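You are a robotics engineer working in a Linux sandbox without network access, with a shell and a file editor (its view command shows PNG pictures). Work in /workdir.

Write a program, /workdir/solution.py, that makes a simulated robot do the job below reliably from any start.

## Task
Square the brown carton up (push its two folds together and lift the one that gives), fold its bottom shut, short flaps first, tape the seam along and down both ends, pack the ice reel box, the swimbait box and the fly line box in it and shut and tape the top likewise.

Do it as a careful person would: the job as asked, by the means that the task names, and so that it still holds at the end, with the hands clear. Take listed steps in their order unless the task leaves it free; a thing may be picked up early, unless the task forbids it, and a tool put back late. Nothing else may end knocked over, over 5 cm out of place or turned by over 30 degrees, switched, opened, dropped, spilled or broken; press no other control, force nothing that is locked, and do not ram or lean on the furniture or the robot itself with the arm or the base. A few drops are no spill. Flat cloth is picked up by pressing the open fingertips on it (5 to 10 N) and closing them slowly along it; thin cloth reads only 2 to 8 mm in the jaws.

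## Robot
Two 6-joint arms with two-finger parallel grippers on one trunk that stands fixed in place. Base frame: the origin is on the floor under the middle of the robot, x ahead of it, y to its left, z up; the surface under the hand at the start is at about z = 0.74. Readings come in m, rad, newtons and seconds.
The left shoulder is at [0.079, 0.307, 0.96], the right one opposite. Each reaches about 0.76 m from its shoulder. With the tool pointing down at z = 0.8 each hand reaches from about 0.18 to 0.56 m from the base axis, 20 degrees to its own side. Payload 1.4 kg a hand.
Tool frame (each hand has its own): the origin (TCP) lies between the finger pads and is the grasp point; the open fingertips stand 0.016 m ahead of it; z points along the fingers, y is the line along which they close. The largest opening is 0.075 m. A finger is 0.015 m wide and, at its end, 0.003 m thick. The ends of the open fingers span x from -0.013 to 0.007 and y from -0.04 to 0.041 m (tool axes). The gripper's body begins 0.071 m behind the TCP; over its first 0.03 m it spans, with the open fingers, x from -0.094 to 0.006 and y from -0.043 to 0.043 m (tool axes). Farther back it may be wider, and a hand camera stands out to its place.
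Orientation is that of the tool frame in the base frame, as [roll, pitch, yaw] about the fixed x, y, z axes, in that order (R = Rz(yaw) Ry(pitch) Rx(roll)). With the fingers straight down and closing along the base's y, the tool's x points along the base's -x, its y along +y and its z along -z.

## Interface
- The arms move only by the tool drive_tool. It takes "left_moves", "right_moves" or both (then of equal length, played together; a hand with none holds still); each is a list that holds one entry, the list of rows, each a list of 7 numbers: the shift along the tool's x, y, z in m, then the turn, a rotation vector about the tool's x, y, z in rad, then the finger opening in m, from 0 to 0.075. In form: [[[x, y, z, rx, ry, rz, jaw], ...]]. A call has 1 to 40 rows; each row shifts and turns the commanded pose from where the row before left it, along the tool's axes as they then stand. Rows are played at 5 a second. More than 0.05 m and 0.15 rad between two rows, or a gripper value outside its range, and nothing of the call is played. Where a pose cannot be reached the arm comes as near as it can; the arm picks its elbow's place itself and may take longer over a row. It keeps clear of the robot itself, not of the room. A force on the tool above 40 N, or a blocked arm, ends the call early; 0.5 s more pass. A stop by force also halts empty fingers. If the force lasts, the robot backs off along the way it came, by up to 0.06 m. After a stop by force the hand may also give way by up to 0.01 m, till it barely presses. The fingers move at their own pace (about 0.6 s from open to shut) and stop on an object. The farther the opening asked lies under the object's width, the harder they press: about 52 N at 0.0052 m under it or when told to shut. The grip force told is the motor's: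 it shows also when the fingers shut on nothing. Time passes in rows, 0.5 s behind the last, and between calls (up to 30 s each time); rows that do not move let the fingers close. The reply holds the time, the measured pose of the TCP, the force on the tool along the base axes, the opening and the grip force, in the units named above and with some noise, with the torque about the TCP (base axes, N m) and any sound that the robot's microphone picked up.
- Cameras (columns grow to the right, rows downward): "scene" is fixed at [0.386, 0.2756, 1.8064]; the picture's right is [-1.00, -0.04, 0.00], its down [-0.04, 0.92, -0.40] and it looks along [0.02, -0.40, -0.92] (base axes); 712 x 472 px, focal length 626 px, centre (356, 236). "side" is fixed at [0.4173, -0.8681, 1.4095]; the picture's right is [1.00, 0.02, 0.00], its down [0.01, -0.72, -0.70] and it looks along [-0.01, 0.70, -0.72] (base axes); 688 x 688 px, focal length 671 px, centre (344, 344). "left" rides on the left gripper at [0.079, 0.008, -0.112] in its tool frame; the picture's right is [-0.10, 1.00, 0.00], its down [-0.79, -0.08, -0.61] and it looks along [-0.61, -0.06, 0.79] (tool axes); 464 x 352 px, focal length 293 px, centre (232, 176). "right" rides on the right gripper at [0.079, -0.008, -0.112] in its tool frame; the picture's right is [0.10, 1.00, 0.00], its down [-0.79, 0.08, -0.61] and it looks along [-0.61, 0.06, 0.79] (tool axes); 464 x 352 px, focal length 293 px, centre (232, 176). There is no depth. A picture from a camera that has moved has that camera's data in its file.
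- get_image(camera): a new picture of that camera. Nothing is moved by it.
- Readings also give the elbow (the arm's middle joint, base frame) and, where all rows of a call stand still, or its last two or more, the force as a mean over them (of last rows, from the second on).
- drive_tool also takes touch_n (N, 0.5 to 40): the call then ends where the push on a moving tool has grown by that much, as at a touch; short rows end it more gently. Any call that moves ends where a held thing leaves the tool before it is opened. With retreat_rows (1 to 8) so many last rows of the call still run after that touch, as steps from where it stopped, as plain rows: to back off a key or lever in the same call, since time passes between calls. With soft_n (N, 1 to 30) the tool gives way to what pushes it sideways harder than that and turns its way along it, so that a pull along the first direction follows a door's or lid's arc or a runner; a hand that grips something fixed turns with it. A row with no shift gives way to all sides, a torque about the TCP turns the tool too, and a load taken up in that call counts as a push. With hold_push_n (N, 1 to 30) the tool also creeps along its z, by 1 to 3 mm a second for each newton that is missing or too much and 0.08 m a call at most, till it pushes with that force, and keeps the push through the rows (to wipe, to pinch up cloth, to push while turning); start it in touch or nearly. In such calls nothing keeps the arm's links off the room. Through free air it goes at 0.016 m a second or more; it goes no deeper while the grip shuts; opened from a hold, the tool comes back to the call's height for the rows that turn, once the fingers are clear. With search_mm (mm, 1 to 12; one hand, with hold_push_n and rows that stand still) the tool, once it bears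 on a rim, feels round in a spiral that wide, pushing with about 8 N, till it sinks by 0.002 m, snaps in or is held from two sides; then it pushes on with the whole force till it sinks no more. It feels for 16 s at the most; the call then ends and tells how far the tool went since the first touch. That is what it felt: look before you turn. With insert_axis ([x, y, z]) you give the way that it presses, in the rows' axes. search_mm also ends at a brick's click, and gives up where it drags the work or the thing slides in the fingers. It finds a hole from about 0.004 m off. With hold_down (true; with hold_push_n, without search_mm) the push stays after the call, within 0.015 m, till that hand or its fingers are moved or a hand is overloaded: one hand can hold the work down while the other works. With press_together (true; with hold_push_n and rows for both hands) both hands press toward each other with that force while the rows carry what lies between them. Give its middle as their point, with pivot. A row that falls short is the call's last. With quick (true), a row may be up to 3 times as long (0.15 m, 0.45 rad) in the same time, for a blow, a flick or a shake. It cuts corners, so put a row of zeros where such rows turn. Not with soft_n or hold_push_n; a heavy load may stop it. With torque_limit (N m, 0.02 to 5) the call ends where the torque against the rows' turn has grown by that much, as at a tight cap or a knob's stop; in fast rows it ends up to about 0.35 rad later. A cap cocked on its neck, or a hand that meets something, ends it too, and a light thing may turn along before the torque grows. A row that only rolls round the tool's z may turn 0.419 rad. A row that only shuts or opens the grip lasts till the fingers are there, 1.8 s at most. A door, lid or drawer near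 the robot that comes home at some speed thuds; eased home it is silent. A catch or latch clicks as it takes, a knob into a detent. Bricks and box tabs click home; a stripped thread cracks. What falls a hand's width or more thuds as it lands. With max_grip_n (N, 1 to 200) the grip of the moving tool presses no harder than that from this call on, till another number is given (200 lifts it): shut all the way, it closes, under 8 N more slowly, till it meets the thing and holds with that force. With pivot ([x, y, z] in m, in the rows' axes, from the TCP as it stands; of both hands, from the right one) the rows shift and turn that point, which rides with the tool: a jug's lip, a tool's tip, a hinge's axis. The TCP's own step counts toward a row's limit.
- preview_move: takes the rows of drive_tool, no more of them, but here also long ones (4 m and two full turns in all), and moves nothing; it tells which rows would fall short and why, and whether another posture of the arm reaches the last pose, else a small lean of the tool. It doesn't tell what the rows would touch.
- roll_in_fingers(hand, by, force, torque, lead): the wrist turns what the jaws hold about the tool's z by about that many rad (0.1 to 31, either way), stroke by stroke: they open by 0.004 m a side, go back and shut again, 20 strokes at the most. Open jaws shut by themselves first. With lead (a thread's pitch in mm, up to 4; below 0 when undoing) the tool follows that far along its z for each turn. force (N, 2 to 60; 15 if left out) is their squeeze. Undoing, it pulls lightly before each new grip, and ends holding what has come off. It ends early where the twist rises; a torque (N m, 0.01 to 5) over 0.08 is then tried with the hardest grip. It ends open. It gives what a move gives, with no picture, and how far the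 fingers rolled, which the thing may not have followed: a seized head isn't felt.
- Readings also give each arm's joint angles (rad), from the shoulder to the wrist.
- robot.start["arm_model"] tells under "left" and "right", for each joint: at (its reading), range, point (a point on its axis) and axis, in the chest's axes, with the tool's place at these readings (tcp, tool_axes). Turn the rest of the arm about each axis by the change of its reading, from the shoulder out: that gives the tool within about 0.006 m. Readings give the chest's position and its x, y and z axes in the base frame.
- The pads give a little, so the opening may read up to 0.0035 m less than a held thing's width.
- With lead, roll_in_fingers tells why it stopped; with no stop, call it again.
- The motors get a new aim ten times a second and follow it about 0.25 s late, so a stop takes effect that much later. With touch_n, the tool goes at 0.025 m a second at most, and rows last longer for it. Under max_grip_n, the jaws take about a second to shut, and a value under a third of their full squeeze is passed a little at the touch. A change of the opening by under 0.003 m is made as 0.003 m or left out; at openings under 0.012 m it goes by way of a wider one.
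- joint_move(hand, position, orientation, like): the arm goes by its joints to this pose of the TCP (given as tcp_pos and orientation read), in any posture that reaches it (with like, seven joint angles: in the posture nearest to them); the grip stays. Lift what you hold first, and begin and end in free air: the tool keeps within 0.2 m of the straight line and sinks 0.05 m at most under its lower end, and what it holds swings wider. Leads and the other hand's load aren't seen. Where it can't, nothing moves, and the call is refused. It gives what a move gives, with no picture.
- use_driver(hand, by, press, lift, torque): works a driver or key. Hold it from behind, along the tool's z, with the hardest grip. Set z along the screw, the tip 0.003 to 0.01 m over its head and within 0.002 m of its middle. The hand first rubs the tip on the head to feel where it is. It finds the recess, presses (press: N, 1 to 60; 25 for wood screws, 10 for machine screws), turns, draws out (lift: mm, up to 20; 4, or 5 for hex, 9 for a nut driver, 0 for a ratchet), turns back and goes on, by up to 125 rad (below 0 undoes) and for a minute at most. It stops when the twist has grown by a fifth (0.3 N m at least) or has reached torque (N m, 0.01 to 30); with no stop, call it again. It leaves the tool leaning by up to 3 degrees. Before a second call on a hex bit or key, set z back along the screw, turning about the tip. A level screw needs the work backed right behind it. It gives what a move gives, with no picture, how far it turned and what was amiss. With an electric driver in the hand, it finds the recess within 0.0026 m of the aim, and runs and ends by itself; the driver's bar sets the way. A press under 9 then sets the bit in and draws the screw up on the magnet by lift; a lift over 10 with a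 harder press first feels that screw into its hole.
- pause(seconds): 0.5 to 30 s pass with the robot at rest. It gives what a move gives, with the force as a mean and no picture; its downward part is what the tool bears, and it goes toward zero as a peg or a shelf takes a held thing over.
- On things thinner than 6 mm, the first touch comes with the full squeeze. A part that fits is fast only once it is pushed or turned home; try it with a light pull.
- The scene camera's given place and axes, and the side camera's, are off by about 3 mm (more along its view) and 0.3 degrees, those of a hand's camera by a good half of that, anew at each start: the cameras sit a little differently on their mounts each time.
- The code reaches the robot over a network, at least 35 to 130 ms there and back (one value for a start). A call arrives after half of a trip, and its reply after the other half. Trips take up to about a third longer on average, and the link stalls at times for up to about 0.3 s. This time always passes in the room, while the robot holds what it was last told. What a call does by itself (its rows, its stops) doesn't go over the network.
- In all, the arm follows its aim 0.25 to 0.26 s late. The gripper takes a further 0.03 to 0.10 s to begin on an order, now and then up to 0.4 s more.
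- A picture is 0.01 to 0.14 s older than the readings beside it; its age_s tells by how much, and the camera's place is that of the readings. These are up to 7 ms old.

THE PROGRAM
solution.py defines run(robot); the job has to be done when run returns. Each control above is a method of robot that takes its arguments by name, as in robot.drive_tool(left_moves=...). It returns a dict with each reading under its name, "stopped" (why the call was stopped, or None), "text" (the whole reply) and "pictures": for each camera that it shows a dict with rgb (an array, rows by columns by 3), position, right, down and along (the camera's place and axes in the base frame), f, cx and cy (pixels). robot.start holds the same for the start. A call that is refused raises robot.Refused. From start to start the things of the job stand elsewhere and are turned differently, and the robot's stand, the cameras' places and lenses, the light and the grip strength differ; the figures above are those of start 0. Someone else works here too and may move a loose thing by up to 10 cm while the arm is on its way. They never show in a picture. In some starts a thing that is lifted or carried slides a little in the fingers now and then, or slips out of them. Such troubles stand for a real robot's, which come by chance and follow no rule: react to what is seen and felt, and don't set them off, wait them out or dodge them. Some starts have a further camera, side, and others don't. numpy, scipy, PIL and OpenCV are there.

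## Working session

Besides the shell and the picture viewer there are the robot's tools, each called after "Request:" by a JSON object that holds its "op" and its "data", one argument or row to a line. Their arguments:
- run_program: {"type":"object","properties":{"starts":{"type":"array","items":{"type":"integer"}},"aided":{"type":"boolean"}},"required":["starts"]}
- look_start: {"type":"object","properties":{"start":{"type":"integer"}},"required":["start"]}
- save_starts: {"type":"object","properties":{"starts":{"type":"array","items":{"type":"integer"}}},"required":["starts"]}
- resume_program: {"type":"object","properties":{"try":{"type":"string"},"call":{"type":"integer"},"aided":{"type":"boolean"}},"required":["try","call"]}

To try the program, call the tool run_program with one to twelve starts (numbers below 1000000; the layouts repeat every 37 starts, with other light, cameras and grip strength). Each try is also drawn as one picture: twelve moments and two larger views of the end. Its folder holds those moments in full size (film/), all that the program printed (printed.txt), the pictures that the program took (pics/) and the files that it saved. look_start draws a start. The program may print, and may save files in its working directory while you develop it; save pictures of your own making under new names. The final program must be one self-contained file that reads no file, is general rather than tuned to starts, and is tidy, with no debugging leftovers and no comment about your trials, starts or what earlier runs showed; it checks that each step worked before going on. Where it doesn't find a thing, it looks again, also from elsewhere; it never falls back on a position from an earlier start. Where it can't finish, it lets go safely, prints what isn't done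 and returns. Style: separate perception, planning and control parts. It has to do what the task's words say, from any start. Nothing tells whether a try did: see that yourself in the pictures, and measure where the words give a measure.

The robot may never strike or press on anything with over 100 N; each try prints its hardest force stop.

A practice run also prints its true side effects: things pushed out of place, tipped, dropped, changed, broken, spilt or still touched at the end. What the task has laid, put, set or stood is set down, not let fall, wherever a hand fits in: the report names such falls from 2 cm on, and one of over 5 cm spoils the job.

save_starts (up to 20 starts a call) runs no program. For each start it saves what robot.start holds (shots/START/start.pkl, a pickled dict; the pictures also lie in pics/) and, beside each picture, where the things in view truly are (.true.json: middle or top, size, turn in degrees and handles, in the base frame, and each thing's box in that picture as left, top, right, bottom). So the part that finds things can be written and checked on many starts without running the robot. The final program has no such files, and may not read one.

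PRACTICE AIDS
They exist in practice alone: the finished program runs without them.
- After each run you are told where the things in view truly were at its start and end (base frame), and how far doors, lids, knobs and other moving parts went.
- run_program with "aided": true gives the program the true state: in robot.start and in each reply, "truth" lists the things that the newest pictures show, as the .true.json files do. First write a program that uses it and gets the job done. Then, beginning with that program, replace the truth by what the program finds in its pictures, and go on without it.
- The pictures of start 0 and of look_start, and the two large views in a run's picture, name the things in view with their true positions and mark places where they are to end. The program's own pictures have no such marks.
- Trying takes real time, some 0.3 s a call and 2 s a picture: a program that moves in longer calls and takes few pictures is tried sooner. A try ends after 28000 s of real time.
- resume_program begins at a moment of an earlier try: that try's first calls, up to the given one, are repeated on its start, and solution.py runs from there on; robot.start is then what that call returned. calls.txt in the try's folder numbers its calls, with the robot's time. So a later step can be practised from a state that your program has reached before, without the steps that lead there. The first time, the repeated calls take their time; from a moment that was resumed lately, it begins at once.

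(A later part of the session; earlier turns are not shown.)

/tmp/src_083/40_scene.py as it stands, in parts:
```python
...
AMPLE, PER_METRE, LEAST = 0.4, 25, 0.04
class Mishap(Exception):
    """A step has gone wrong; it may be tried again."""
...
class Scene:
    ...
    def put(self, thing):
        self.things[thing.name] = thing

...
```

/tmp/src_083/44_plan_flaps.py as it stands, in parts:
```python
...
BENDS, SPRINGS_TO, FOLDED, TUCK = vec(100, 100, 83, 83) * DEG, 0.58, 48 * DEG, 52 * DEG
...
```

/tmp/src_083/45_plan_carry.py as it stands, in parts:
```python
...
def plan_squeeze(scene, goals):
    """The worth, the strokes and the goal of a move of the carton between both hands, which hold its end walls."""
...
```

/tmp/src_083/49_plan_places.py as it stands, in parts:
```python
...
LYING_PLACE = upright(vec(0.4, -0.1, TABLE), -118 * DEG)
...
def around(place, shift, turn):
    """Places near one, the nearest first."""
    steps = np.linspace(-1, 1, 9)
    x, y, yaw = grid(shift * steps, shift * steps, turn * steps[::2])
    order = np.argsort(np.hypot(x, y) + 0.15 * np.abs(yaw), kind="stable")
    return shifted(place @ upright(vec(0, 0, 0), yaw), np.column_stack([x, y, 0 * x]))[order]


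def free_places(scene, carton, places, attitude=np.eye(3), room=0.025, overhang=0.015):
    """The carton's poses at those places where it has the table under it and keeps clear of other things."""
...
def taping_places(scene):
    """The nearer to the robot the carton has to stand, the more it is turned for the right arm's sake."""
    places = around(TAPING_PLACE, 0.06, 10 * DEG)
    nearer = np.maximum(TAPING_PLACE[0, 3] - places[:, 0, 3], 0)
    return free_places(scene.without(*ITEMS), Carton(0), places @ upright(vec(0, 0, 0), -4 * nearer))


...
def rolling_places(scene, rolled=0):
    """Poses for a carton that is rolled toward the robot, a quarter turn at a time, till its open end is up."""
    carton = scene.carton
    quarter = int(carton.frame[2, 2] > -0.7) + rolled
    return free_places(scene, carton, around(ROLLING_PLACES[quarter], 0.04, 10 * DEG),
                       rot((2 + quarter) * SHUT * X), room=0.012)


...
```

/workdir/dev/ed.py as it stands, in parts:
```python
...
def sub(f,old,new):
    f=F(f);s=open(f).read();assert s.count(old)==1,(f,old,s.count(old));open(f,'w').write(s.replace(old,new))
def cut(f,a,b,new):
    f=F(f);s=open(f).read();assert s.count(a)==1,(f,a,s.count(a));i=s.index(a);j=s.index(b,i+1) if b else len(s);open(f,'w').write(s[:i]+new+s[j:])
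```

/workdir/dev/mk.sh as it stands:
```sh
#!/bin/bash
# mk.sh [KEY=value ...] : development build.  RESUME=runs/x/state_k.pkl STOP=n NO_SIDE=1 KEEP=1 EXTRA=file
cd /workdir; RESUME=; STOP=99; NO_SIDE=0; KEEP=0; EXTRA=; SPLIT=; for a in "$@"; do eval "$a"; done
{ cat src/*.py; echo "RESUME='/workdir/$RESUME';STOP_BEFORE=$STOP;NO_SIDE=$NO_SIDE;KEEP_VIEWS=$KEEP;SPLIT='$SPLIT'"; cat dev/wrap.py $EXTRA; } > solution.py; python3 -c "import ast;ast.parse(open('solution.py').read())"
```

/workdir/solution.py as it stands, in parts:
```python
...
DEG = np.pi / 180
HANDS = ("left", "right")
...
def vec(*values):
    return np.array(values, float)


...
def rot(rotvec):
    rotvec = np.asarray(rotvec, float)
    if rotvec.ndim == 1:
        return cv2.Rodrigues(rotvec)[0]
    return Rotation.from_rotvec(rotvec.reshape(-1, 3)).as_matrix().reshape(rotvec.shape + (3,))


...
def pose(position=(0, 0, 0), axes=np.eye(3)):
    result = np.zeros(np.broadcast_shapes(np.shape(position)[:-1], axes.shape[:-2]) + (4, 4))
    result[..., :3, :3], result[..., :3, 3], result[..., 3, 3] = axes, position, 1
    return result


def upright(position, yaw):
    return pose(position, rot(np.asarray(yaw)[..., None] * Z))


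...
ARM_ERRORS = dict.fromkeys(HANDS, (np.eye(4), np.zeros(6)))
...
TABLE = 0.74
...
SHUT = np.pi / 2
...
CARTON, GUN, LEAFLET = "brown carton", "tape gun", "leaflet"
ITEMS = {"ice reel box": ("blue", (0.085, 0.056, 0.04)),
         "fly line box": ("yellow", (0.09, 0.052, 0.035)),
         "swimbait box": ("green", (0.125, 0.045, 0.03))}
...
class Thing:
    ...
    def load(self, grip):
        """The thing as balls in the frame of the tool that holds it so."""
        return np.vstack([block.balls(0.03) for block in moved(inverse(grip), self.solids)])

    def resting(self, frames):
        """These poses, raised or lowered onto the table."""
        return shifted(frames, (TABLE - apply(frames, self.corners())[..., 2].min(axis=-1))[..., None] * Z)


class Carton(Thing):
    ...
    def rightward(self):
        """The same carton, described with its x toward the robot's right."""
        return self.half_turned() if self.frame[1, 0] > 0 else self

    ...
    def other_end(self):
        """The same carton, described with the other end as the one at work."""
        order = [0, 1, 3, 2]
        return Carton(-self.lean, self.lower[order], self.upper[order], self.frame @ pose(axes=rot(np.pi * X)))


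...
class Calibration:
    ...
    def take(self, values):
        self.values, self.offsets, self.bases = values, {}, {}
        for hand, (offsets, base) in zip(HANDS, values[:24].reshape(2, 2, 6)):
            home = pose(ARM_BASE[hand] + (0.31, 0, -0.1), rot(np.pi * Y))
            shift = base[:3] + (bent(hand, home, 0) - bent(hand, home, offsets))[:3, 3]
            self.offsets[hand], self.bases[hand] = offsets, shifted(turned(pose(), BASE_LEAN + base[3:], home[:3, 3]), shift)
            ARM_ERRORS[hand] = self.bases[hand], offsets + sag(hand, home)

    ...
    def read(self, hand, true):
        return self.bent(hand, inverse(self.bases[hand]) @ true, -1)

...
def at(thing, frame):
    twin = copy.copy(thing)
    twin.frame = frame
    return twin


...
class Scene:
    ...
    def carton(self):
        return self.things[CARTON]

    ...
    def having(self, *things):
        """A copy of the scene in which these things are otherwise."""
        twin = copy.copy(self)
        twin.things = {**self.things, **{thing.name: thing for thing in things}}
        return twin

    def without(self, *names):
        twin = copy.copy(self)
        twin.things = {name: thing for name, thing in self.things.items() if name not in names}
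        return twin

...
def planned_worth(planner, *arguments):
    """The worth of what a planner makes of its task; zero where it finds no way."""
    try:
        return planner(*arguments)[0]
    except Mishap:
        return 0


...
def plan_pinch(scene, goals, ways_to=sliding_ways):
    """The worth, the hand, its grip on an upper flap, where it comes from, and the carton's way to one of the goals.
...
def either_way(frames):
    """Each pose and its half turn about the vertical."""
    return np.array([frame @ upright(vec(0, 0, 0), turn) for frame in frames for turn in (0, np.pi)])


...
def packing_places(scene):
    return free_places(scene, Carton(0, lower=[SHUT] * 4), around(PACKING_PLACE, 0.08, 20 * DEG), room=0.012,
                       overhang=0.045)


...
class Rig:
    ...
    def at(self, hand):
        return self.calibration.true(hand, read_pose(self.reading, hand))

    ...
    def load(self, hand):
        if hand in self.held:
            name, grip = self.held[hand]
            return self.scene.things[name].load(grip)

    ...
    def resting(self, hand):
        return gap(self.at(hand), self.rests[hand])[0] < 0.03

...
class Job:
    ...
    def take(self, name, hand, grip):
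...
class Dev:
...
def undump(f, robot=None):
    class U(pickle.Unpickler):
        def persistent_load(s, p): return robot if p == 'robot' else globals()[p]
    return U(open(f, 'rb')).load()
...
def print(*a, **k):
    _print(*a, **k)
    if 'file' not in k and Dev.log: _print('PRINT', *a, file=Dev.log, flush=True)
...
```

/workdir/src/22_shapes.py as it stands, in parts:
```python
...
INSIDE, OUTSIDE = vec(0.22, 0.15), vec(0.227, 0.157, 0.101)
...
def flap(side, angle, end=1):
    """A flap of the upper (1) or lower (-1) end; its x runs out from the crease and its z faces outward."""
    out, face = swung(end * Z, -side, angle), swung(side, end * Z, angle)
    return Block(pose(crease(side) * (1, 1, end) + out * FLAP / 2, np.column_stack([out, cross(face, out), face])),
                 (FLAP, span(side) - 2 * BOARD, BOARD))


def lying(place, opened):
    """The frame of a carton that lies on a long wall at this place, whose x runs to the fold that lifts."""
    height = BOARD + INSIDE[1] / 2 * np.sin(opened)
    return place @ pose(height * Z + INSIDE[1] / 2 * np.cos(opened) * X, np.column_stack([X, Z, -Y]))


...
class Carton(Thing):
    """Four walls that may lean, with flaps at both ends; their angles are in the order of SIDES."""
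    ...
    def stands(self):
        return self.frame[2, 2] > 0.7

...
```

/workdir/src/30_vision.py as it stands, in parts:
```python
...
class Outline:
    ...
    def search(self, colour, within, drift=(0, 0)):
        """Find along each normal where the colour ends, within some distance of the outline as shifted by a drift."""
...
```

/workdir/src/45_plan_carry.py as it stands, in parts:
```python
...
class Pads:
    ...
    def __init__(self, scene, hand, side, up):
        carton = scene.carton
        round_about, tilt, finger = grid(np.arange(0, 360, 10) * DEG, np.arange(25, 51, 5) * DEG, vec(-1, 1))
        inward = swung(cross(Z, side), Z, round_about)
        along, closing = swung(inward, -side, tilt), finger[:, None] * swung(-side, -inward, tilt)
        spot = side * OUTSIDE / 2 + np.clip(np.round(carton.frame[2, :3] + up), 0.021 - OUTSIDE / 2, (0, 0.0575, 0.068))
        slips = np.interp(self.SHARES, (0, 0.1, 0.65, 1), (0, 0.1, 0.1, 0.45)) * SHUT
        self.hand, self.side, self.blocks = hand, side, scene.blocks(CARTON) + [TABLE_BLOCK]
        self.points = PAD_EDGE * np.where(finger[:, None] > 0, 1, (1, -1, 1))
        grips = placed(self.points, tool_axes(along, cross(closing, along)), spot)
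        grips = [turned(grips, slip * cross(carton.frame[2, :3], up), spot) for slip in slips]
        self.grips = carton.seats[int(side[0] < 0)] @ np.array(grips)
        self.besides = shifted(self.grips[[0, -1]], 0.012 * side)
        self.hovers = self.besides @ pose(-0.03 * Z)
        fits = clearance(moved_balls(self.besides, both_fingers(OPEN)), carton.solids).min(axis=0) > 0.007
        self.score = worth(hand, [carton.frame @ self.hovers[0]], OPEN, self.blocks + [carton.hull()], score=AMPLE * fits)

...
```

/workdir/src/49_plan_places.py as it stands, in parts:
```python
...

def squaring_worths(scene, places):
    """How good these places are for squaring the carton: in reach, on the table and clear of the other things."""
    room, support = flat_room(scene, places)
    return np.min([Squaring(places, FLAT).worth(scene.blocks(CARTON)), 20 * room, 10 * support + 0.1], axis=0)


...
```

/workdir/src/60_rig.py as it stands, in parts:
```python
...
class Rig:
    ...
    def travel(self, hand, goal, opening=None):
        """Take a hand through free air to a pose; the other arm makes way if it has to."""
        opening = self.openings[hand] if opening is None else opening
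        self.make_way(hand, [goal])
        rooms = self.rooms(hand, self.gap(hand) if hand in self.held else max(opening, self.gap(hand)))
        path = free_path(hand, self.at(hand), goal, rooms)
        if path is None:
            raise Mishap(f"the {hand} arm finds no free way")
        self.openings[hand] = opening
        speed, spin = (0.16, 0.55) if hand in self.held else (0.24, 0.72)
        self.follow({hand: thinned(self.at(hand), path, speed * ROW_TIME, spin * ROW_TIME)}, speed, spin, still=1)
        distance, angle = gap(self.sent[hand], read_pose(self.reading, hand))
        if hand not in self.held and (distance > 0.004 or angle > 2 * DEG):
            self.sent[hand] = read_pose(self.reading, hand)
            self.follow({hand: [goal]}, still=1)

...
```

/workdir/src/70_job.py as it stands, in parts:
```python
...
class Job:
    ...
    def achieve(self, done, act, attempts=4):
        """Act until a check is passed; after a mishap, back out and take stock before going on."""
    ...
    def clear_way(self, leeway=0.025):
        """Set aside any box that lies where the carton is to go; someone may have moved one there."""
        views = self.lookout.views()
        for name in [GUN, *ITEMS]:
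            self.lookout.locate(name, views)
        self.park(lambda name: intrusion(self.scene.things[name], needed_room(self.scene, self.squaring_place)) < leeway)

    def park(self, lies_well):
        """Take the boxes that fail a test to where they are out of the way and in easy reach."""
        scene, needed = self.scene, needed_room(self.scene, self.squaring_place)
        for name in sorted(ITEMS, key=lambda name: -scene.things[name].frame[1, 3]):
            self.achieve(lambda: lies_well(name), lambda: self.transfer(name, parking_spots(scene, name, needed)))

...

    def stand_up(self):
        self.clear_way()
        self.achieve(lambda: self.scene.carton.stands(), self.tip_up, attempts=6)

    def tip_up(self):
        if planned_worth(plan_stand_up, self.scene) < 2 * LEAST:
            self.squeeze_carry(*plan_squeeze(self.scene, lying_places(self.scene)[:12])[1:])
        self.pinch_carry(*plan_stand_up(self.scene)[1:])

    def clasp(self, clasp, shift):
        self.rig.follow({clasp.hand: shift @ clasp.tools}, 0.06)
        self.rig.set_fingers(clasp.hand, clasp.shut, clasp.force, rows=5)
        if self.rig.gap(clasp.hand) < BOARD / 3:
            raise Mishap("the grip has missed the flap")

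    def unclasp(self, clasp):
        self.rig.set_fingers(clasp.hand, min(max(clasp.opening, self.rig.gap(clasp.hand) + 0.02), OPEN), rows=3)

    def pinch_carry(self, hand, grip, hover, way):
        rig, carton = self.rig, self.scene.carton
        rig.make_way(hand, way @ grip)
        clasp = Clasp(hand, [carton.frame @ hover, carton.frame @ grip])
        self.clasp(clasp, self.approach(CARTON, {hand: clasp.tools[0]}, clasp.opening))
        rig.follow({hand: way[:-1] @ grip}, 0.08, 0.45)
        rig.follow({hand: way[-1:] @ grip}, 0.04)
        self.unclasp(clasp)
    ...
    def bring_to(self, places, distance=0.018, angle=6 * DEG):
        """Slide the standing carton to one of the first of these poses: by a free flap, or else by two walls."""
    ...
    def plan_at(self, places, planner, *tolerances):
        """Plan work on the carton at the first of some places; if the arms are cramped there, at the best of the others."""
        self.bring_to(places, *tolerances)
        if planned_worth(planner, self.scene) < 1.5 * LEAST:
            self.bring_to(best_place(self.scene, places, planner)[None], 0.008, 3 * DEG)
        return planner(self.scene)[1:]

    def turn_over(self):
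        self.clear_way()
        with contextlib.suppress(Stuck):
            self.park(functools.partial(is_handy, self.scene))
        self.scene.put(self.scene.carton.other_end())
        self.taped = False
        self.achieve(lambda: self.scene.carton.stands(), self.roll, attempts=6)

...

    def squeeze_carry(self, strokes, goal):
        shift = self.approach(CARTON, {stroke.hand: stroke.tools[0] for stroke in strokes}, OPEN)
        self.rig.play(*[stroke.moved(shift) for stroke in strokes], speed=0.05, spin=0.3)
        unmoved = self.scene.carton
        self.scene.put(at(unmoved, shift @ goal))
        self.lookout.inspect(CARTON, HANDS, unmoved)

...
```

```bash
cd /workdir && cat > dev/st29.py <<'EOF'
exec(open('/workdir/solution.py').read()); Dev.log=open('/dev/null','w')
job=undump('/workdir/runs/083_start34/state_8.pkl')[0]; job.rig.calibration.take(job.rig.calibration.values)
for h in HANDS: ARM_ERRORS[h]=(np.eye(4),np.zeros(6))
scene=job.scene.without(*ITEMS,LEAFLET); c=scene.carton.rightward().other_end()
import sys
def P(x,y,yaw,q): return c.resting(upright(vec(x,y,TABLE),yaw*DEG)@pose(axes=rot(q*SHUT*X)))
if sys.argv[1]=='roll':
  for x0,y0,yaw0 in ((.44,-.06,-80),(.44,-.06,-90),(.44,-.06,-100)):
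    print('from',x0,y0,yaw0)
    for yaw1 in (-60,-70,-100,-110,-120):
      row=[]
      for y1 in (-.1,-.03,.04):
       for x1 in (.40,.44,.47):
        s=scene.having(at(c,P(x0,y0,yaw0,2)))
        row.append(planned_worth(plan_squeeze,s,[P(x1,y1,yaw1,1)]))
      print(yaw1,np.round(row,2),flush=True)
else:
  places=packing_places(scene)
  for yaw in (-60,-70,-80,-90,-100,-110,-120):
      row=[]
      for y in (-.1,-.03,.04):
       for x in (.40,.44,.47):
        s=scene.having(at(c,P(x,y,yaw,1)))
        goals=either_way(np.concatenate([places[:1], places[3:20:8], places[40::60]]))
        try: p=plan_pinch(s,[s.carton.resting(g) for g in goals],swinging_ways); row.append(f'{p[0]:.2f}{p[1][0]}')
        except Mishap: row.append('  -  ')
      print(yaw,' '.join(row),flush=True)
EOF
(timeout 550 python3 dev/st29.py roll > /tmp/a.txt 2>&1 &) ; time timeout 550 python3 dev/st29.py up > /tmp/b.txt 2>&1; sleep 20; cat /tmp/a.txt /tmp/b.txt; python3 -c "
import pickle;l=pickle.load(open('/workdir/dev/leaf.pkl','rb'));print(type(l));
import numpy as np
np.set_printoptions(precision=2,suppress=True,linewidth=200)
print(np.array([v for v in (l.values() if isinstance(l,dict) else l)]).T if np.ndim(list(l.values())[0] if isinstance(l,dict) else l[0])==1 else list(l.items())[:2])"
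```

```text
from 0.44 -0.06 -80
-60 [0.16 0.13 0.05 0.2  0.16 0.07 0.23 0.18 0.11]
-70 [0.23 0.2  0.17 0.26 0.23 0.2  0.27 0.25 0.23]
-100 [0.3  0.23 0.2  0.26 0.22 0.22 0.22 0.22 0.22]
-110 [0.22 0.1  0.1  0.22 0.13 0.1  0.22 0.11 0.06]
-120 [0.1  0.06 0.06 0.06 0.06 0.06 0.06 0.06 0.06]
from 0.44 -0.06 -90
-60 [0.   0.   0.   0.05 0.   0.   0.08 0.   0.  ]
-70 [0.21 0.05 0.   0.21 0.12 0.05 0.23 0.09 0.08]
-100 [0.3  0.28 0.26 0.28 0.28 0.27 0.28 0.28 0.24]
-110 [0.28 0.22 0.22 0.28 0.22 0.22 0.25 0.22 0.22]
-120 [0.22 0.15 0.15 0.22 0.22 0.15 0.22 0.21 0.15]
from 0.44 -0.06 -100
-60 [0 0 0 0 0 0 0 0 0]
-70 [0.15 0.   0.   0.15 0.12 0.   0.15 0.09 0.  ]
-100 [0.26 0.25 0.25 0.31 0.3  0.27 0.3  0.29 0.26]
-110 [0.29 0.26 0.24 0.28 0.26 0.24 0.25 0.24 0.23]
-120 [0.25 0.22 0.15 0.24 0.23 0.15 0.24 0.24 0.14]
-60   -     -     -     -     -     -   0.14l 0.12l   -  
-70   -     -   0.05l   -     -   0.05l 0.12l 0.25l 0.24l
-80   -     -   0.06l   -   0.21l 0.20l   -   0.20l 0.16l
-90   -   0.14l 0.08l   -   0.09l   -     -   0.12r 0.04r
-100 0.08r 0.17r 0.15l 0.08r 0.22r 0.17r   -   0.16r 0.19r
-110 0.28r 0.26r 0.23r 0.15r 0.24r 0.23r   -   0.10r 0.25r
-120 0.26r 0.26r 0.25r   -   0.08l 0.25r   -   0.05r 0.25r
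<class 'dict'>
[[ 0.63  0.71  0.59  0.77  0.63  0.63  0.75  0.6   0.79  0.71  0.72  0.67  0.76  0.55  0.68  0.66  0.8   0.61  0.65  0.8   0.68  0.71  0.64  0.72  0.7   0.67  0.6   0.59  0.66  0.79  0.67  0.56
   0.63  0.68  0.67  0.71  0.71]
 [-0.28 -0.23 -0.23 -0.14 -0.24 -0.05 -0.23 -0.23 -0.22 -0.18 -0.21 -0.12 -0.35 -0.11 -0.08 -0.12 -0.16 -0.18 -0.04 -0.05  0.04 -0.27 -0.18 -0.17 -0.14 -0.1  -0.23 -0.19 -0.06 -0.22 -0.15 -0.15
  -0.32 -0.09 -0.21 -0.23 -0.12]
 [ 0.28 -0.05 -0.14 -0.02  0.35 -0.03  0.03  0.17  0.03  0.    0.03  0.   -0.19 -0.02  0.07  0.    0.07  0.05 -0.14  0.02 -0.1   0.03 -0.07  0.02  0.14 -0.1  -0.14  0.12  0.09  0.02 -0.07 -0.12
  -0.19 -0.21  0.23 -0.03  0.05]]
real	1m7.209s
user	1m5.221s
sys	0m1.504s
```

```bash
cd /workdir && cat src/43_plan_flat.py && grep -n "def slide" -A8 src/70_job.py | head -12
```

```text
# ----------------------------------------------------------------------------------------------
# Planning: sliding the flat carton and squaring it up. A place is the middle of the wall that it lies on
# ----------------------------------------------------------------------------------------------

FOLD, SHORT_WALL = INSIDE[0] / 2, INSIDE[1]
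FLAT_MIDDLE, FLAT_SIZE = pose((SHORT_WALL / 2, 0, 0.006)), (0.372, 0.255, 0.012)
PAD_EDGE = vec(-0.003, -OPEN / 2, 0.016)
TABLE_FRICTION = 0.38
NOTCH, OVERBENT = 0.008, 136.5 * DEG


def flat_room(scene, places):
    """How far a flat carton at these places is from other things, and its walls from the table's edge."""
    rim = Block(FLAT_MIDDLE, FLAT_SIZE).rim(0, 0.03)
    points = apply(places, rim[rim[:, 2] > 0.006])
    room = clearance(with_radii(points, np.zeros(points.shape[-2])), scene.blocks(CARTON))
    walls = apply(places, np.column_stack(grid((-FOLD, FOLD + SHORT_WALL), (-0.02, 0.02), [0])))
    return room, scene.inland(walls).min(axis=-1)


def lowest_tip(axes):
    return TIP - np.clip(5 * axes[..., 2, :], -1, 1) * (0.008, 0.002, 0)


def pressed_along(hand, axes, spots, push):
    """A stroke in which the fingertips come down on something, slide it through these spots and let go."""
    pulls = TABLE_FRICTION * push * unit(np.gradient(spots, axis=0) + 1e-9) - push * Z
    spots = np.vstack([spots[0] + 0.03 * Z, spots[0], spots[0], spots, spots[-1], spots[-1], spots[-1] + 0.03 * Z])
    forces = np.vstack([np.zeros((2, 3)), -push * Z, pulls, -push * Z, np.zeros((2, 3))])
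    return Stroke(hand, placed(lowest_tip(axes), axes, spots), forces)


def plan_slide(scene, goal):
    """Strokes in which both hands press on top of the carton and slide it toward a pose; and how far it gets."""
    carton, axes, plans = scene.carton, attitudes(range(0, 46, 15), 30), []
    axes, hull, flat = axes[np.abs(axes[:, 2, 0]) < 0.45], carton.hull(), carton.is_flat()
    height = 0.009 if flat else hull.corners()[:, 2].max() - TABLE
    for share, order in itertools.product((1, 0.6, 0.35), (HANDS, HANDS[::-1])):
        way = between(carton.frame, goal, np.linspace(0, share, 9))
        pick, inset = grid(np.arange(len(axes)), vec(0, 0.2))
        trailing = -0.15 * height * unit(way[-1, :3, 3] - way[0, :3, 3] + 1e-9) @ way[0, :3, :3] * (0, 1, 1)
        spots, tools, scores = {}, {}, {}
        for hand, end in zip(order, (-1, 1)):
            spots[hand] = apply(way, end * (0.8 - inset[:, None]) * hull.half[0] * X + trailing)
            spots[hand][..., 2] = TABLE + height
            tools[hand] = placed(TIP, axes[pick], spots[hand][::4])
            scores[hand] = worth(hand, np.concatenate([tools[hand], shifted(tools[hand][::2], 0.03 * Z)]), 0,
                                 scene.blocks(CARTON)) - inset / 5
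            palms = arm_balls(hand, shifted(tools[hand][0], -height * Z), 0)[:, PALM.start:]
            scores[hand] = np.minimum(scores[hand], PER_METRE * clearance(palms, [TABLE_BLOCK]) - 0.08)
        try:
            chosen, score = best_pair(tools, scores, dict.fromkeys(HANDS, 0), "slide the carton")
        except Mishap:
            continue
        strokes = [pressed_along(hand, axes[pick[chosen[hand]]], spots[hand][:, chosen[hand]], 9 if flat else 5)
                   for hand in HANDS]
        plans.append((min(score, 0.2) + 0.15 * share, strokes, way[-1]))
        if score > 0.15:
            break
    if not plans:
        raise NoWay("the arms find no way to slide the carton")
    return max(plans, key=lambda plan: plan[0])[1:]


class Squaring:
    """The left hand props one fold; a pad of the open right hand pushes the other fold and swings it up and over."""

    def __init__(self, place, opened):
        self.place, self.opened = place, opened
        self.levels = dict.fromkeys(HANDS, 0.0)

    def prop(self, back, height):
        axes = tool_axes(swung(-Z, X, 35 * DEG), -Y)
        return self.place @ placed(TIP, axes, vec(-FOLD - back, 0, self.levels["left"] + height))

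    def pad(self, angle, out, up, tilt=20):
        """The pad's edge at an offset from the fold, as that stands with the walls opened by this angle."""
        spot = FOLD * X + SHORT_WALL * swung(X, Z, angle) + vec(out, 0, self.levels["right"] + up)
        return self.place @ placed(PAD_EDGE, tool_axes(swung(-Z, -X, tilt * DEG), -Y), spot)

    def beside(self, height):
        """Both hands a little outside the folds of the flat carton."""
        return {"left": self.prop(0.02, height), "right": self.pad(0, 0.018, height)}

    def lift(self):
        """Both hands' strokes, from beside the folds till the walls stand upright. All slack is taken up first."""
        angles = vec(0, 0, 0, 6, 10, 15, 22, 30, 40, 50, 60, 70, 80, 90) * DEG
        angles = np.maximum(angles, self.opened)
        squeeze = np.interp(angles / DEG, (6, 10, 15, 22, 30, 50), (26, 14, 6, 4, 2, 0))
        squeeze *= np.append((0, 0.15), np.ones(len(angles) - 2))
        depths = np.append((0.011, 0.009), np.full(len(angles) - 2, 0.006))
        pads = [self.pad(angle, -depth, NOTCH - SHORT_WALL * np.sin(FLAT)) for angle, depth in zip(angles, depths)]
        props = [self.prop(0.02, 0.001), self.prop(0.004, 0.001)] + [self.prop(0.004, 0)] * (len(pads) + 1)
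        pads = np.concatenate([[self.pad(angles[0], 0.018, NOTCH - SHORT_WALL * np.sin(FLAT))] * 3, pads])
        squeeze = np.append(np.zeros(3), squeeze)[:, None]
        down = 8 * (np.arange(len(pads)) > 1)[:, None] * Z
        toward = unit(apply(self.place, -FOLD * X) - apply(pads, PAD_EDGE))
        return [Stroke("left", props, 0.85 * squeeze * self.place[:3, 0] - down),
                Stroke("right", pads, squeeze * toward, PAD_EDGE)]

    def steady(self):
        """The right hand takes the upper corner between its fingers."""
        return self.pad(88 * DEG, -0.002, BOARD - 0.024)

    def overbend(self):
        """The creases spring back, so the corner is taken far beyond upright."""
        return [self.pad(angle, -0.002, BOARD - 0.012, 8) for angle in np.linspace(93 * DEG, OVERBENT, 8)]

    def release(self):
        back = [self.pad(angle * DEG, -0.002, BOARD - 0.009, 8) for angle in (135, 120, 105, 95, 85, 75)]
        return back + [self.pad(75 * DEG, 0.01, 0.04, 8)]

    def worth(self, blocks):
        """The worth of squaring at each of a stack of places."""
        left = [self.prop(0.02, 0.004), self.prop(0.06, 0.12)]
        right = [self.pad(0, 0.018, 0.004), self.pad(SHUT, 0, 0), self.pad(OVERBENT, 0, 0, 8)]
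        return worth("right", right, OPEN, blocks, score=worth("left", left, 0, blocks))


149:    def slide(self, goal):
150-        strokes, reached = plan_slide(self.scene, goal)
151-        shift = self.approach(CARTON, {stroke.hand: stroke.tools[0] for stroke in strokes}, 0)
152-        self.rig.play(*[stroke.moved(shift) for stroke in strokes], speed=0.06)
153-        self.scene.put(at(self.scene.carton, shift @ reached))
154-        self.lookout.locate(CARTON, self.lookout.views(*HANDS))
155-
156-    def square_up(self):
157-        self.clear_way()
--
221:        def slide():
222-            try:
```

```bash
cd /workdir && python3 - <<'EOF'
import re,glob,numpy as np
v=[]
for f in glob.glob('runs/08[1-7]*/log.txt'):
    for l in open(f):
        if '>travel' in l and 'held' not in l and ' g2' not in l:
            m=re.search(r'e\[([^\]]*)\] ([\d.]+)d',l)
            if m: v.append((np.linalg.norm([float(x) for x in m.group(1).split()]),float(m.group(2)),f[5:17],l[:150]))
v.sort(reverse=True); print(len(v),np.percentile([a[0] for a in v],[50,90,99]))
for a in v[:14]: print(round(a[0]),a[1:])
EOF
grep -n "plan_stand_up\|lying_places\|rolling_places\|plan_roll\|ROLLING_PLACES\|LYING_PLACE" src/*.py dev/dry*.py
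```

```text
1914 [2.23606798 4.12310563 7.07106781]
42 (13.3, '086_start34/', '[422 757s] inspect:2502>travel | l[0.341 0.197 0.845] e[34.  2. 24.] 13.3d F[ 2.  4. 13.] g75 f1:ftf-4 f1:rw+3 \n')
35 (11.0, '086_start34/', '[423 758s] inspect:2502>travel | l[0.337 0.197 0.839] e[29.  2. 19.] 11.0d F[-2. 10. 27.] g75 f0:ftf-5 \n')
12 (0.4, '083_start28/', '[291 541s] end_strip:2939>travel | l[ 0.498 -0.159  0.971] e[-11.  -2.   4.] 0.4d F[-2.  1.  0.] g30 \n')
10 (0.3, '081_start31/', '[728 1211s] end_strip:2910>travel | l[ 0.43  -0.151  0.902] e[-1. -2. 10.] 0.3d F[-2.  1.  0.] g30 \n')
10 (1.1, '083_start28/', '[300 561s] end_strip:2945>travel | l[0.277 0.441 0.958] e[10. -0. -2.] 1.1d F[1. 1. 0.] g30 \n')
9 (1.0, '083_start34/', '[340 622s] end_strip:2945>travel | l[0.273 0.445 0.955] e[ 7.  4. -5.] 1.0d F[1. 0. 0.] g30 \n')
9 (0.7, '081_start31/', '[724 1194s] begin_strip:2905>travel | l[0.143 0.535 0.957] e[-8.  2. -3.] 0.7d F[-0.  1.  0.] g30 \n')
9 (0.9, '081_start20/', '[266 494s] approach:2571>travel | l[ 0.319 -0.18   1.029] e[-1. -3.  8.] 0.9d F[0. 1. 0.] g30 \n')
9 (0.3, '083_start17/', '[306 552s] end_strip:2939>travel | l[ 0.498 -0.187  0.974] e[-4. -3.  7.] 0.3d F[0. 0. 0.] g30 \n')
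9 (0.7, '083_start11/', '[586 1033s] approach:2605>travel | l[0.274 0.441 1.043] e[ 8. -0.  3.] 0.7d F[1. 0. 1.] g0 \n')
8 (0.9, '083_start34/', '[240 440s] approach:2605>travel | l[ 0.49  -0.103  1.006] e[-1.  1. -8.] 0.9d F[ 1. -2.  1.] g0 \n')
8 (0.8, '081_start9/l', '[758 1252s] end_strip:2910>travel | l[ 0.502 -0.18   0.902] e[ 1. -1.  8.] 0.8d F[-2.  2.  1.] g30 \n')
8 (0.8, '081_start9/l', '[418 705s] end_strip:2916>travel | l[0.27  0.445 1.035] e[ 4.  5. -5.] 0.8d F[1. 1. 0.] g30 \n')
8 (0.5, '081_start31/', '[658 1096s] clear_hands:2552>travel | l[0.156 0.53  0.955] e[ 5. -3. -5.] 0.5d F[0. 1. 1.] g0 \n')
src/49_plan_places.py:6:LYING_PLACE = upright(vec(0.4, -0.1, TABLE), -118 * DEG)
src/49_plan_places.py:8:ROLLING_PLACES = upright(vec((0.35, -0.04, TABLE), (0.335, -0.03, TABLE), (0.43, 0.02, TABLE)), vec(-80, -82, -90) * DEG)
src/49_plan_places.py:73:def plan_stand_up(scene):
src/49_plan_places.py:80:def lying_places(scene):
src/49_plan_places.py:83:    frames = free_places(scene, scene.carton, around(LYING_PLACE, 0.06, 8 * DEG), rot(SHUT * X), 0.008, overhang=0.06)
src/49_plan_places.py:89:def rolling_places(scene, rolled=0):
src/49_plan_places.py:93:    return free_places(scene, carton, around(ROLLING_PLACES[quarter], 0.04, 10 * DEG),
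src/49_plan_places.py:97:def plan_roll(scene):
src/49_plan_places.py:98:    return plan_squeeze(scene, rolling_places(scene, 1)[:80:4])
src/49_plan_places.py:108:    return planned_worth(plan_stand_up, scene.having(Carton(0, frame=lying(place, SHUT))))
src/70_job.py:187:        if planned_worth(plan_stand_up, self.scene) < 2 * LEAST:
src/70_job.py:188:            self.squeeze_carry(*plan_squeeze(self.scene, lying_places(self.scene)[:12])[1:])
src/70_job.py:189:        self.pinch_carry(*plan_stand_up(self.scene)[1:])
src/70_job.py:247:        places = rolling_places(self.scene)
src/70_job.py:248:        self.squeeze_carry(*self.plan_at(places, plan_roll, 0.025, 8 * DEG))
```

```bash
cd /workdir && rm -rf /tmp/src_087 && cp -r src /tmp/src_087 && cat dev/ed.py && python3 - <<'EOF'
exec(open('/workdir/dev/ed.py').read())
sub('49','''LYING_PLACE = upright(vec(0.4, -0.1, TABLE), -118 * DEG)''','''LYING_PLACE = upright(vec(0.425, -0.11, TABLE), -113 * DEG)''')
sub('49','''ROLLING_PLACES = upright(vec((0.35, -0.04, TABLE), (0.335, -0.03, TABLE), (0.43, 0.02, TABLE)), vec(-80, -82, -90) * DEG)''','''ROLLING_PLACE = upright(vec(0.425, -0.09, TABLE), -95 * DEG)''')
cut('49','def plan_stand_up(scene):','def squaring_worths','''def rolling_places(scene):
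    """Poses for a carton that stands on its open end, from which it can be rolled onto its side."""
    return free_places(scene, scene.carton, around(ROLLING_PLACE, 0.04, 8 * DEG), rot(np.pi * X), room=0.012)


def lying_places(scene):
    """Poses for a lying carton, with the end at work toward the robot, at which the right hand can take a flap."""
    return free_places(scene, scene.carton, around(LYING_PLACE, 0.05, 8 * DEG), rot(SHUT * X), 0.012, overhang=0.06)


def plan_lay_down(scene):
    return plan_squeeze(scene, lying_places(scene)[:80:8])


def plan_stand_up(scene, places):
    """The pinch that stands a lying carton on its far end, at the first of these places if it can."""
    goals = either_way(np.concatenate([places[:1], places[3:20:8], places[40::40]]))
    return plan_pinch(scene, [scene.carton.resting(goal) for goal in goals], swinging_ways)


''')
sub('49','''    return planned_worth(plan_stand_up, scene.having(Carton(0, frame=lying(place, SHUT))))''','''    return planned_worth(plan_stand_up, scene.having(Carton(0, frame=lying(place, SHUT))), taping_places(scene))''')
cut('70','    def stand_up(self):','    def clasp(self','''    def stand_up(self):
        self.clear_way()
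        self.achieve(lambda: self.scene.carton.stands(), lambda: self.tip(taping_places(self.scene)), attempts=6)

    def turn_over(self):
        self.clear_way()
        with contextlib.suppress(Stuck):
            self.park(functools.partial(is_handy, self.scene))
        self.scene.put(self.scene.carton.other_end())
        self.taped = False
        self.achieve(lambda: self.scene.carton.stands(), lambda: self.tip(packing_places(self.scene)), attempts=8)

    def tip(self, places):
        """Take the carton a quarter turn nearer to standing at one of these places, or to where that can be done."""
        scene = self.scene
        if scene.carton.frame[2, 2] < -0.7:
            self.squeeze_carry(*self.plan_at(rolling_places(scene), plan_lay_down, 0.025, 8 * DEG))
        elif planned_worth(plan_stand_up, scene, places) > 2 * LEAST:
            self.pinch_carry(*plan_stand_up(scene, places)[1:])
        elif scene.carton.lower.min() > FOLDED:
            self.bring_to(lying_places(scene), 0.01, 4 * DEG)
        else:
            self.squeeze_carry(*plan_lay_down(scene)[1:])

''')
cut('70','''    def turn_over(self):
        self.clear_way()
        with contextlib.suppress(Stuck):
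            self.park(functools.partial(is_handy, self.scene))
        self.scene.put(self.scene.carton.other_end())
        self.taped = False
        self.achieve(lambda: self.scene.carton.stands(), self.roll''','    def squeeze_carry','')
sub('45','np.clip(np.round(carton.frame[2, :3] + up), 0.021 - OUTSIDE / 2, (0, 0.0575, 0.068))','np.round(carton.frame[2, :3] + up) * (0, 1, 1) * (OUTSIDE / 2 - 0.021)')
sub('60','''        if hand not in self.held and (distance > 0.004 or angle > 2 * DEG):
''','''        if distance > 0.02 and hand not in self.held:
            raise Mishap(f"something holds the {hand} hand back")
        if (distance > 0.004 or angle > 2 * DEG) and hand not in self.held:
''')
EOF
grep -n "OUTSIDE *=\|OUTSIDE," src/22_shapes.py | head -3; grep -n "def turn_over" -B3 -A3 src/70_job.py; bash dev/mk.sh STOP=9 SPLIT=squeeze_carry; for r in 083_start34 083_start11 083_start12 083_start14 083_start15 083_start17; do echo $r $(bash dev/at.sh $r 8); done
```

```text
import os;os.chdir('/workdir')
import glob
def F(f): return glob.glob('src/'+f+'*')[0] if f[0].isdigit() else f
def sub(f,old,new):
    f=F(f);s=open(f).read();assert s.count(old)==1,(f,old,s.count(old));open(f,'w').write(s.replace(old,new))
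def cut(f,a,b,new):
    f=F(f);s=open(f).read();assert s.count(a)==1,(f,a,s.count(a));i=s.index(a);j=s.index(b,i+1) if b else len(s);open(f,'w').write(s[:i]+new+s[j:])
7:INSIDE, OUTSIDE = vec(0.22, 0.15), vec(0.227, 0.157, 0.101)
183-        self.clear_way()
184-        self.achieve(lambda: self.scene.carton.stands(), lambda: self.tip(taping_places(self.scene)), attempts=6)
185-
186:    def turn_over(self):
187-        self.clear_way()
188-        with contextlib.suppress(Stuck):
189-            self.park(functools.partial(is_handy, self.scene))
083_start34 083_start34 8 ['357', '651.8', 's', 'pause']
083_start11 083_start11 8 ['306', '575.9', 's', 'pause']
083_start12 083_start12 8 ['348', '615.2', 's', 'pause']
083_start14 083_start14 8 ['322', '583.4', 's', 'pause']
083_start15 083_start15 8 ['348', '605.6', 's', 'pause']
083_start17 083_start17 8 ['334', '605.5', 's', 'pause']
```

```bash
cd /workdir && python3 - <<'EOF'
exec(open('/workdir/dev/ed.py').read())
sub('45','np.round(carton.frame[2, :3] + up) * (0, 1, 1) * (OUTSIDE / 2 - 0.021)','np.sign(np.round(carton.frame[2, :3] + up)) * (OUTSIDE / 2 - 0.021)')
EOF
bash dev/mk.sh STOP=9 SPLIT=squeeze_carry
```

```text
(no output)
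```

Request:
{"op": "resume_program", "data": {
  "try": "083_start34",
  "call": 357,
  "aided": true
}}

```text
start 34: the program ran to its end; ended at 756 s after 70 calls; force stops 0; side effects: none; picture: runs/088_start34/film.png
truly, at the start (base frame, m): brown carton middle [0.462, -0.18, 0.742], turned -80.0 degrees; ice reel box middle [0.438, 0.042, 0.76], turned -73.0 degrees; brown carton inside top [0.418, -0.188, 0.818], turned -80.0 degrees; swimbait box middle [0.539, 0.193, 0.755], turned 119.0 degrees; fly line box middle [0.695, 0.133, 0.757], turned 84.0 degrees; brown carton left bottom flap middle [0.372, -0.161, 0.748], turned to 0.0 degrees (shut 90.0, open 0.0); brown carton front bottom flap middle [0.375, -0.196, 0.742], turned to 0.0 degrees (shut 90.0, open 0.0); brown carton left wall middle [0.456, -0.145, 0.748], turned to 2.0 degrees (shut 90.0, open 0.0); brown carton back bottom flap middle [0.402, -0.343, 0.751], turned to 0.0 degrees (shut 90.0, open 0.0); brown carton right bottom flap middle [0.412, -0.377, 0.744], turned to -0.0 degrees (shut 90.0, open 0.0); brown carton back wall middle [0.489, -0.327, 0.751], turned to 178.0 degrees (shut 90.0, open 0.0); brown carton left top flap middle [0.539, -0.13, 0.748], turned to 0.0 degrees (shut 90.0, open 0.0); brown carton front top flap middle [0.549, -0.164, 0.742], turned to 0.0 degrees (shut 90.0, open 0.0); brown carton right wall middle [0.495, -0.362, 0.744], turned to 2.0 degrees (shut 90.0, open 0.0); brown carton back top flap middle [0.576, -0.311, 0.751], turned to 0.0 degrees (shut 90.0, open 0.0); brown carton right top flap middle [0.579, -0.347, 0.744], turned to -0.0 degrees (shut 90.0, open 0.0)
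truly, at the end (base frame, m): brown carton middle [0.45, 0.133, 0.792], turned -45.0 degrees; ice reel box middle [0.47, 0.349, 0.76], turned -43.0 degrees; brown carton inside top [0.396, 0.079, 0.748], turned -45.0 degrees; swimbait box middle [0.444, 0.249, 0.755], turned 149.0 degrees; fly line box middle [0.572, 0.14, 0.757], turned 97.0 degrees; brown carton right top flap middle [0.477, -0.002, 0.877], turned to 0.3 degrees (shut 90.0, open 0.0); brown carton back top flap middle [0.346, 0.019, 0.881], turned to -0.8 degrees (shut 90.0, open 0.0); brown carton right wall middle [0.478, -0.002, 0.792], turned to 87.4 degrees (shut 90.0, open 0.0); brown carton left top flap middle [0.319, 0.155, 0.877], turned to -0.0 degrees (shut 90.0, open 0.0); brown carton back wall middle [0.346, 0.02, 0.792], turned to 92.6 degrees (shut 90.0, open 0.0); brown carton front top flap middle [0.449, 0.133, 0.881], turned to 1.2 degrees (shut 90.0, open 0.0); brown carton right bottom flap middle [0.449, 0.023, 0.746], turned to 90.0 degrees (shut 90.0, open 0.0); brown carton back bottom flap middle [0.373, 0.047, 0.742], turned to 90.3 degrees (shut 90.0, open 0.0); brown carton front bottom flap middle [0.423, 0.106, 0.742], turned to 90.3 degrees (shut 90.0, open 0.0); brown carton left wall middle [0.319, 0.155, 0.792], turned to 87.4 degrees (shut 90.0, open 0.0); brown carton left bottom flap middle [0.347, 0.13, 0.746], turned to 89.9 degrees (shut 90.0, open 0.0)
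truly, parts that move: brown carton left bottom flap turns from 90 (shut) to 0 (open) degrees: 0 at the start, 0 to 90 on the way, 89.9 at the end; brown carton front bottom flap turns from 90 (shut) to 0 (open) degrees: 0 at the start, 0 to 90.3 on the way, 90.3 at the end; brown carton left wall turns from 90 (shut) to 0 (open) degrees: 2 at the start, 2 to 87.4 on the way, 87.4 at the end; brown carton back bottom flap turns from 90 (shut) to 0 (open) degrees: 0 at the start, 0 to 90.3 on the way, 90.3 at the end; brown carton right bottom flap turns from 90 (shut) to 0 (open) degrees: -0 at the start, -0 to 90.1 on the way, 90 at the end; brown carton back wall turns from 90 (shut) to 0 (open) degrees: 178 at the start, 92.6 to 178 on the way, 92.6 at the end; brown carton left top flap turns from 90 (shut) to 0 (open) degrees: 0 at the start, 0 to 0 on the way, -0 at the end; brown carton front top flap turns from 90 (shut) to 0 (open) degrees: 0 at the start, 0 to 2.5 on the way, 1.2 at the end
state 083_start34/state_8.pkl 0.0
end call 427 t=756 real=125 w87 b 90 90 90 90 t -0 0 1 -1 @0.450,0.133,0.792 y-45 t90
```

```bash
cd /workdir && grep "squeeze_carry\|PRINT\|slide\|pinch_carry\|clasp\|LOC brown" runs/088_start34/log.txt | sed 's/ b .* @/ @/' | cut -c1-230
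```

```text
PRINT state 083_start34/state_8.pkl 0.0
[379 680s] LOC brown carton (0.414,-0.193,0.867,-37) ['sc', 'si', 'le', 'ri'] err[-2.5  0.6  1. ] -0.2d lean2.6 up[-0.  0. -0.  0.]  w87 @0.466,-0.135,0.866 y143 t90
[380 687s] slide:2726 | l[0.399 0.003 0.963] e[-1. -3. -1.] 0.6d F[ 0. -0. -1.] g0 | r[ 0.385 -0.189  0.96 ] e[ 0. -1. -2.] 0.2d F[-1.  0. -1.] g0 w87 @0.499,-0.102,0.866 y89 t90
[384 687s] LOC brown carton (0.420,-0.095,0.867,-91) ['sc', 'si', 'le', 'ri'] err[-2.1  2.6  1. ] +0.9d lean2.8 up[-0.  0. -0.  0.]  w87 @0.499,-0.102,0.866 y89 t90
[390 694s] LOC brown carton (0.421,-0.095,0.867,-91) ['sc', 'si', 'le', 'ri'] err[-1.6  2.   1. ] +0.5d lean2.5 up[-0. -0. -1.  0.]  w87 @0.499,-0.102,0.866 y89 t90
[391 696s] squeeze_carry:2829 | l[0.332 0.014 0.91 ] e[-2. -1. -1.] 0.7d F[-0.  0.  0.] g75 | r[ 0.333 -0.203  0.925] e[-1.  0.  0.] 0.3d F[ 0. -0.  1.] g75 w87 @0.499,-0.102,0.866 y89 t90
[392 698s] squeeze_carry:2829 | l[ 0.33  -0.001  0.914] e[ 2.  8. -8.] 3.7d F[-0.  4. -0.] g75 f0:rbf?+3 f1:rw-4 | r[ 0.334 -0.19   0.925] e[ 6. -7. -5.] 2.6d F[-2. -4. -0.] g75 f0:lw-1 w87 @0.499,-0.101,0.866 y89 t90
[393 699s] squeeze_carry:2829 | l[0.34  0.    0.944] e[  3.   8. -10.] 4.0d F[ 0.  2. -2.] g75 f0:rw-5 | r[ 0.336 -0.188  0.955] e[ 5. -7. -7.] 2.6d F[ 0. -4. -1.] g75 f0:lw-1 w87 @0.491,-0.105,0.863 y87 t76
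[394 701s] squeeze_carry:2829 | l[ 0.371 -0.002  0.981] e[ 3.  8. -8.] 3.4d F[-1.  5. -2.] g75 f1:rw-5 | r[ 0.354 -0.189  0.989] e[ 1. -6. -8.] 2.4d F[-2. -2. -2.] g75 f0:lw-1 w87 @0.460,-0.111,0.839 y81 t48
[395 704s] squeeze_carry:2829 | l[ 0.41  -0.012  0.983] e[ 3.  6. -6.] 3.3d F[-2.  5. -2.] g75 f1:rw-5 | r[ 0.382 -0.197  0.985] e[-1. -6. -9.] 3.3d F[-2. -3. -0.] g75 f0:lw-2 w87 @0.430,-0.113,0.813 y77 t26
[396 705s] squeeze_carry:2829 | l[ 0.438 -0.025  0.947] e[ 4.  6. -6.] 3.2d F[-1.  4. -1.] g75 f1:rbf?-6 f0:rw-5 | r[ 0.394 -0.206  0.951] e[-3. -6. -6.] 2.8d F[-1. -3.  0.] g75 f0:lw-1 w87 @0.427,-0.121,0.775 y73 t17
[397 707s] squeeze_carry:2829 | l[ 0.448 -0.031  0.913] e[ 3.  6. -5.] 3.4d F[-1.  3.  0.] g75 f5:rbf?-3 f1:rw-5 | r[ 0.4   -0.211  0.917] e[-2. -6. -5.] 2.6d F[-1. -3.  1.] g75 f1:lw-1 w87 @0.398,-0.114,0.743 y71 t1
[398 708s] squeeze_carry:2829 | l[ 0.455 -0.019  0.91 ] e[-1. -4. -0.] 0.3d F[ 1. -1.  1.] g75 f5:rbf?+1 | r[ 0.395 -0.224  0.914] e[ 0.  0. -0.] 0.3d F[ 0.  1. -0.] g75 w87 @0.397,-0.114,0.742 y71 t0
[399 710s] squeeze_carry:2829 | l[0.457 0.001 0.93 ] e[-1. -3. -3.] 0.8d F[ 1. -2.  0.] g75 | r[ 0.392 -0.247  0.932] e[ 1. -1. -2.] 0.6d F[-0.  0.  0.] g75 w87 @0.397,-0.114,0.742 y71 t0
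[408 719s] LOC brown carton (0.397,-0.111,0.818,-109) ['le', 'ri', 'sc', 'si'] err[-0.6  0.7 -0.2] +0.3d lean2.2 up[-0. -0.  0.  1.]  w87 @0.397,-0.114,0.742 y71 t0
[409 727s] pinch_carry:2791>travel | l[0.27  0.443 0.957] e[ 3.  2. -3.] 1.1d F[ 0.  1. -0.] g75 
[410 728s] pinch_carry:2791>travel | l[0.267 0.44  0.959] e[ 0. -1. -1.] 0.2d F[ 0.  1. -1.] g75 
[414 733s] LOC brown carton (0.398,-0.111,0.818,-109) ['sc', 'si', 'ri'] err[ 0.4 -0.5 -0.3] +0.1d lean2.5 up[-0.  0. -0.  0.]  w87 @0.397,-0.114,0.742 y71 t0
[415 736s] clasp:2781 | r[0.336 0.027 0.802] e[-2. -0.  1.] 0.7d F[-1.  1.  0.] g30 w87 @0.397,-0.114,0.742 y71 t0
[417 746s] pinch_carry:2794 | r[0.485 0.008 0.932] e[-2. -2. -2.] 0.8d F[-1.  1. -0.] g2 f1:rtf-3 w87 @0.451,0.127,0.818 y-44 t89
[418 748s] pinch_carry:2795 | r[0.487 0.01  0.895] e[-0. -0.  0.] 0.2d F[ 0.  1. -0.] g2 f0:rtf-4 w87 @0.450,0.134,0.792 y-45 t89
[420 751s] pinch_carry:2798 | r[ 0.431 -0.052  0.944] e[ 2.  2. -0.] 0.5d F[ 2.  0. -1.] g30 w87 @0.450,0.133,0.792 y-45 t90
[426 754s] LOC brown carton (0.397,0.077,0.792,136) ['le', 'sc', 'si'] err[-1.3  0.9  0.3] +0.6d lean2.0 up[0. 0. 0. 2.]  w87 @0.450,0.133,0.792 y-45 t90
PRINT end call 427 t=756 real=125 w87 @0.450,0.133,0.792 y-45 t90
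```

```bash
cd /workdir && grep -n "def tip\b\|def tip(" -A12 src/70_job.py && bash dev/mk.sh && timeout 500 python3 dev/dryrun.py 18 13 2>&1 | tail -8
```

```text
194:    def tip(self, places):
195-        """Take the carton a quarter turn nearer to standing at one of these places, or to where that can be done."""
196-        scene = self.scene
197-        if scene.carton.frame[2, 2] < -0.7:
198-            self.squeeze_carry(*self.plan_at(rolling_places(scene), plan_lay_down, 0.025, 8 * DEG))
199-        elif planned_worth(plan_stand_up, scene, places) > 2 * LEAST:
200-            self.pinch_carry(*plan_stand_up(scene, places)[1:])
201-        elif scene.carton.lower.min() > FOLDED:
202-            self.bring_to(lying_places(scene), 0.01, 4 * DEG)
203-        else:
204-            self.squeeze_carry(*plan_lay_down(scene)[1:])
205-
206-    def clasp(self, clasp, shift):
18 Ti S sq pr f35 f29 f22 f11 tape t24 G G S r26 pr Pl13 Pl14 Tf Pl14 Pl21 Pl21 Pl21 pl f39 f29 f22 f12 tape t24 G G | 758s 266 calls, cpu 77s
13 Ts Ti S sq pr f38 f40 f22 f11 tape t15 G G S r28 pr Pl16 Pl17 Pl15 Pl16 Pl21 Pl22 pl f41 f40 f22 f12 tape t19 G | 729s 260 calls, cpu 91s
```

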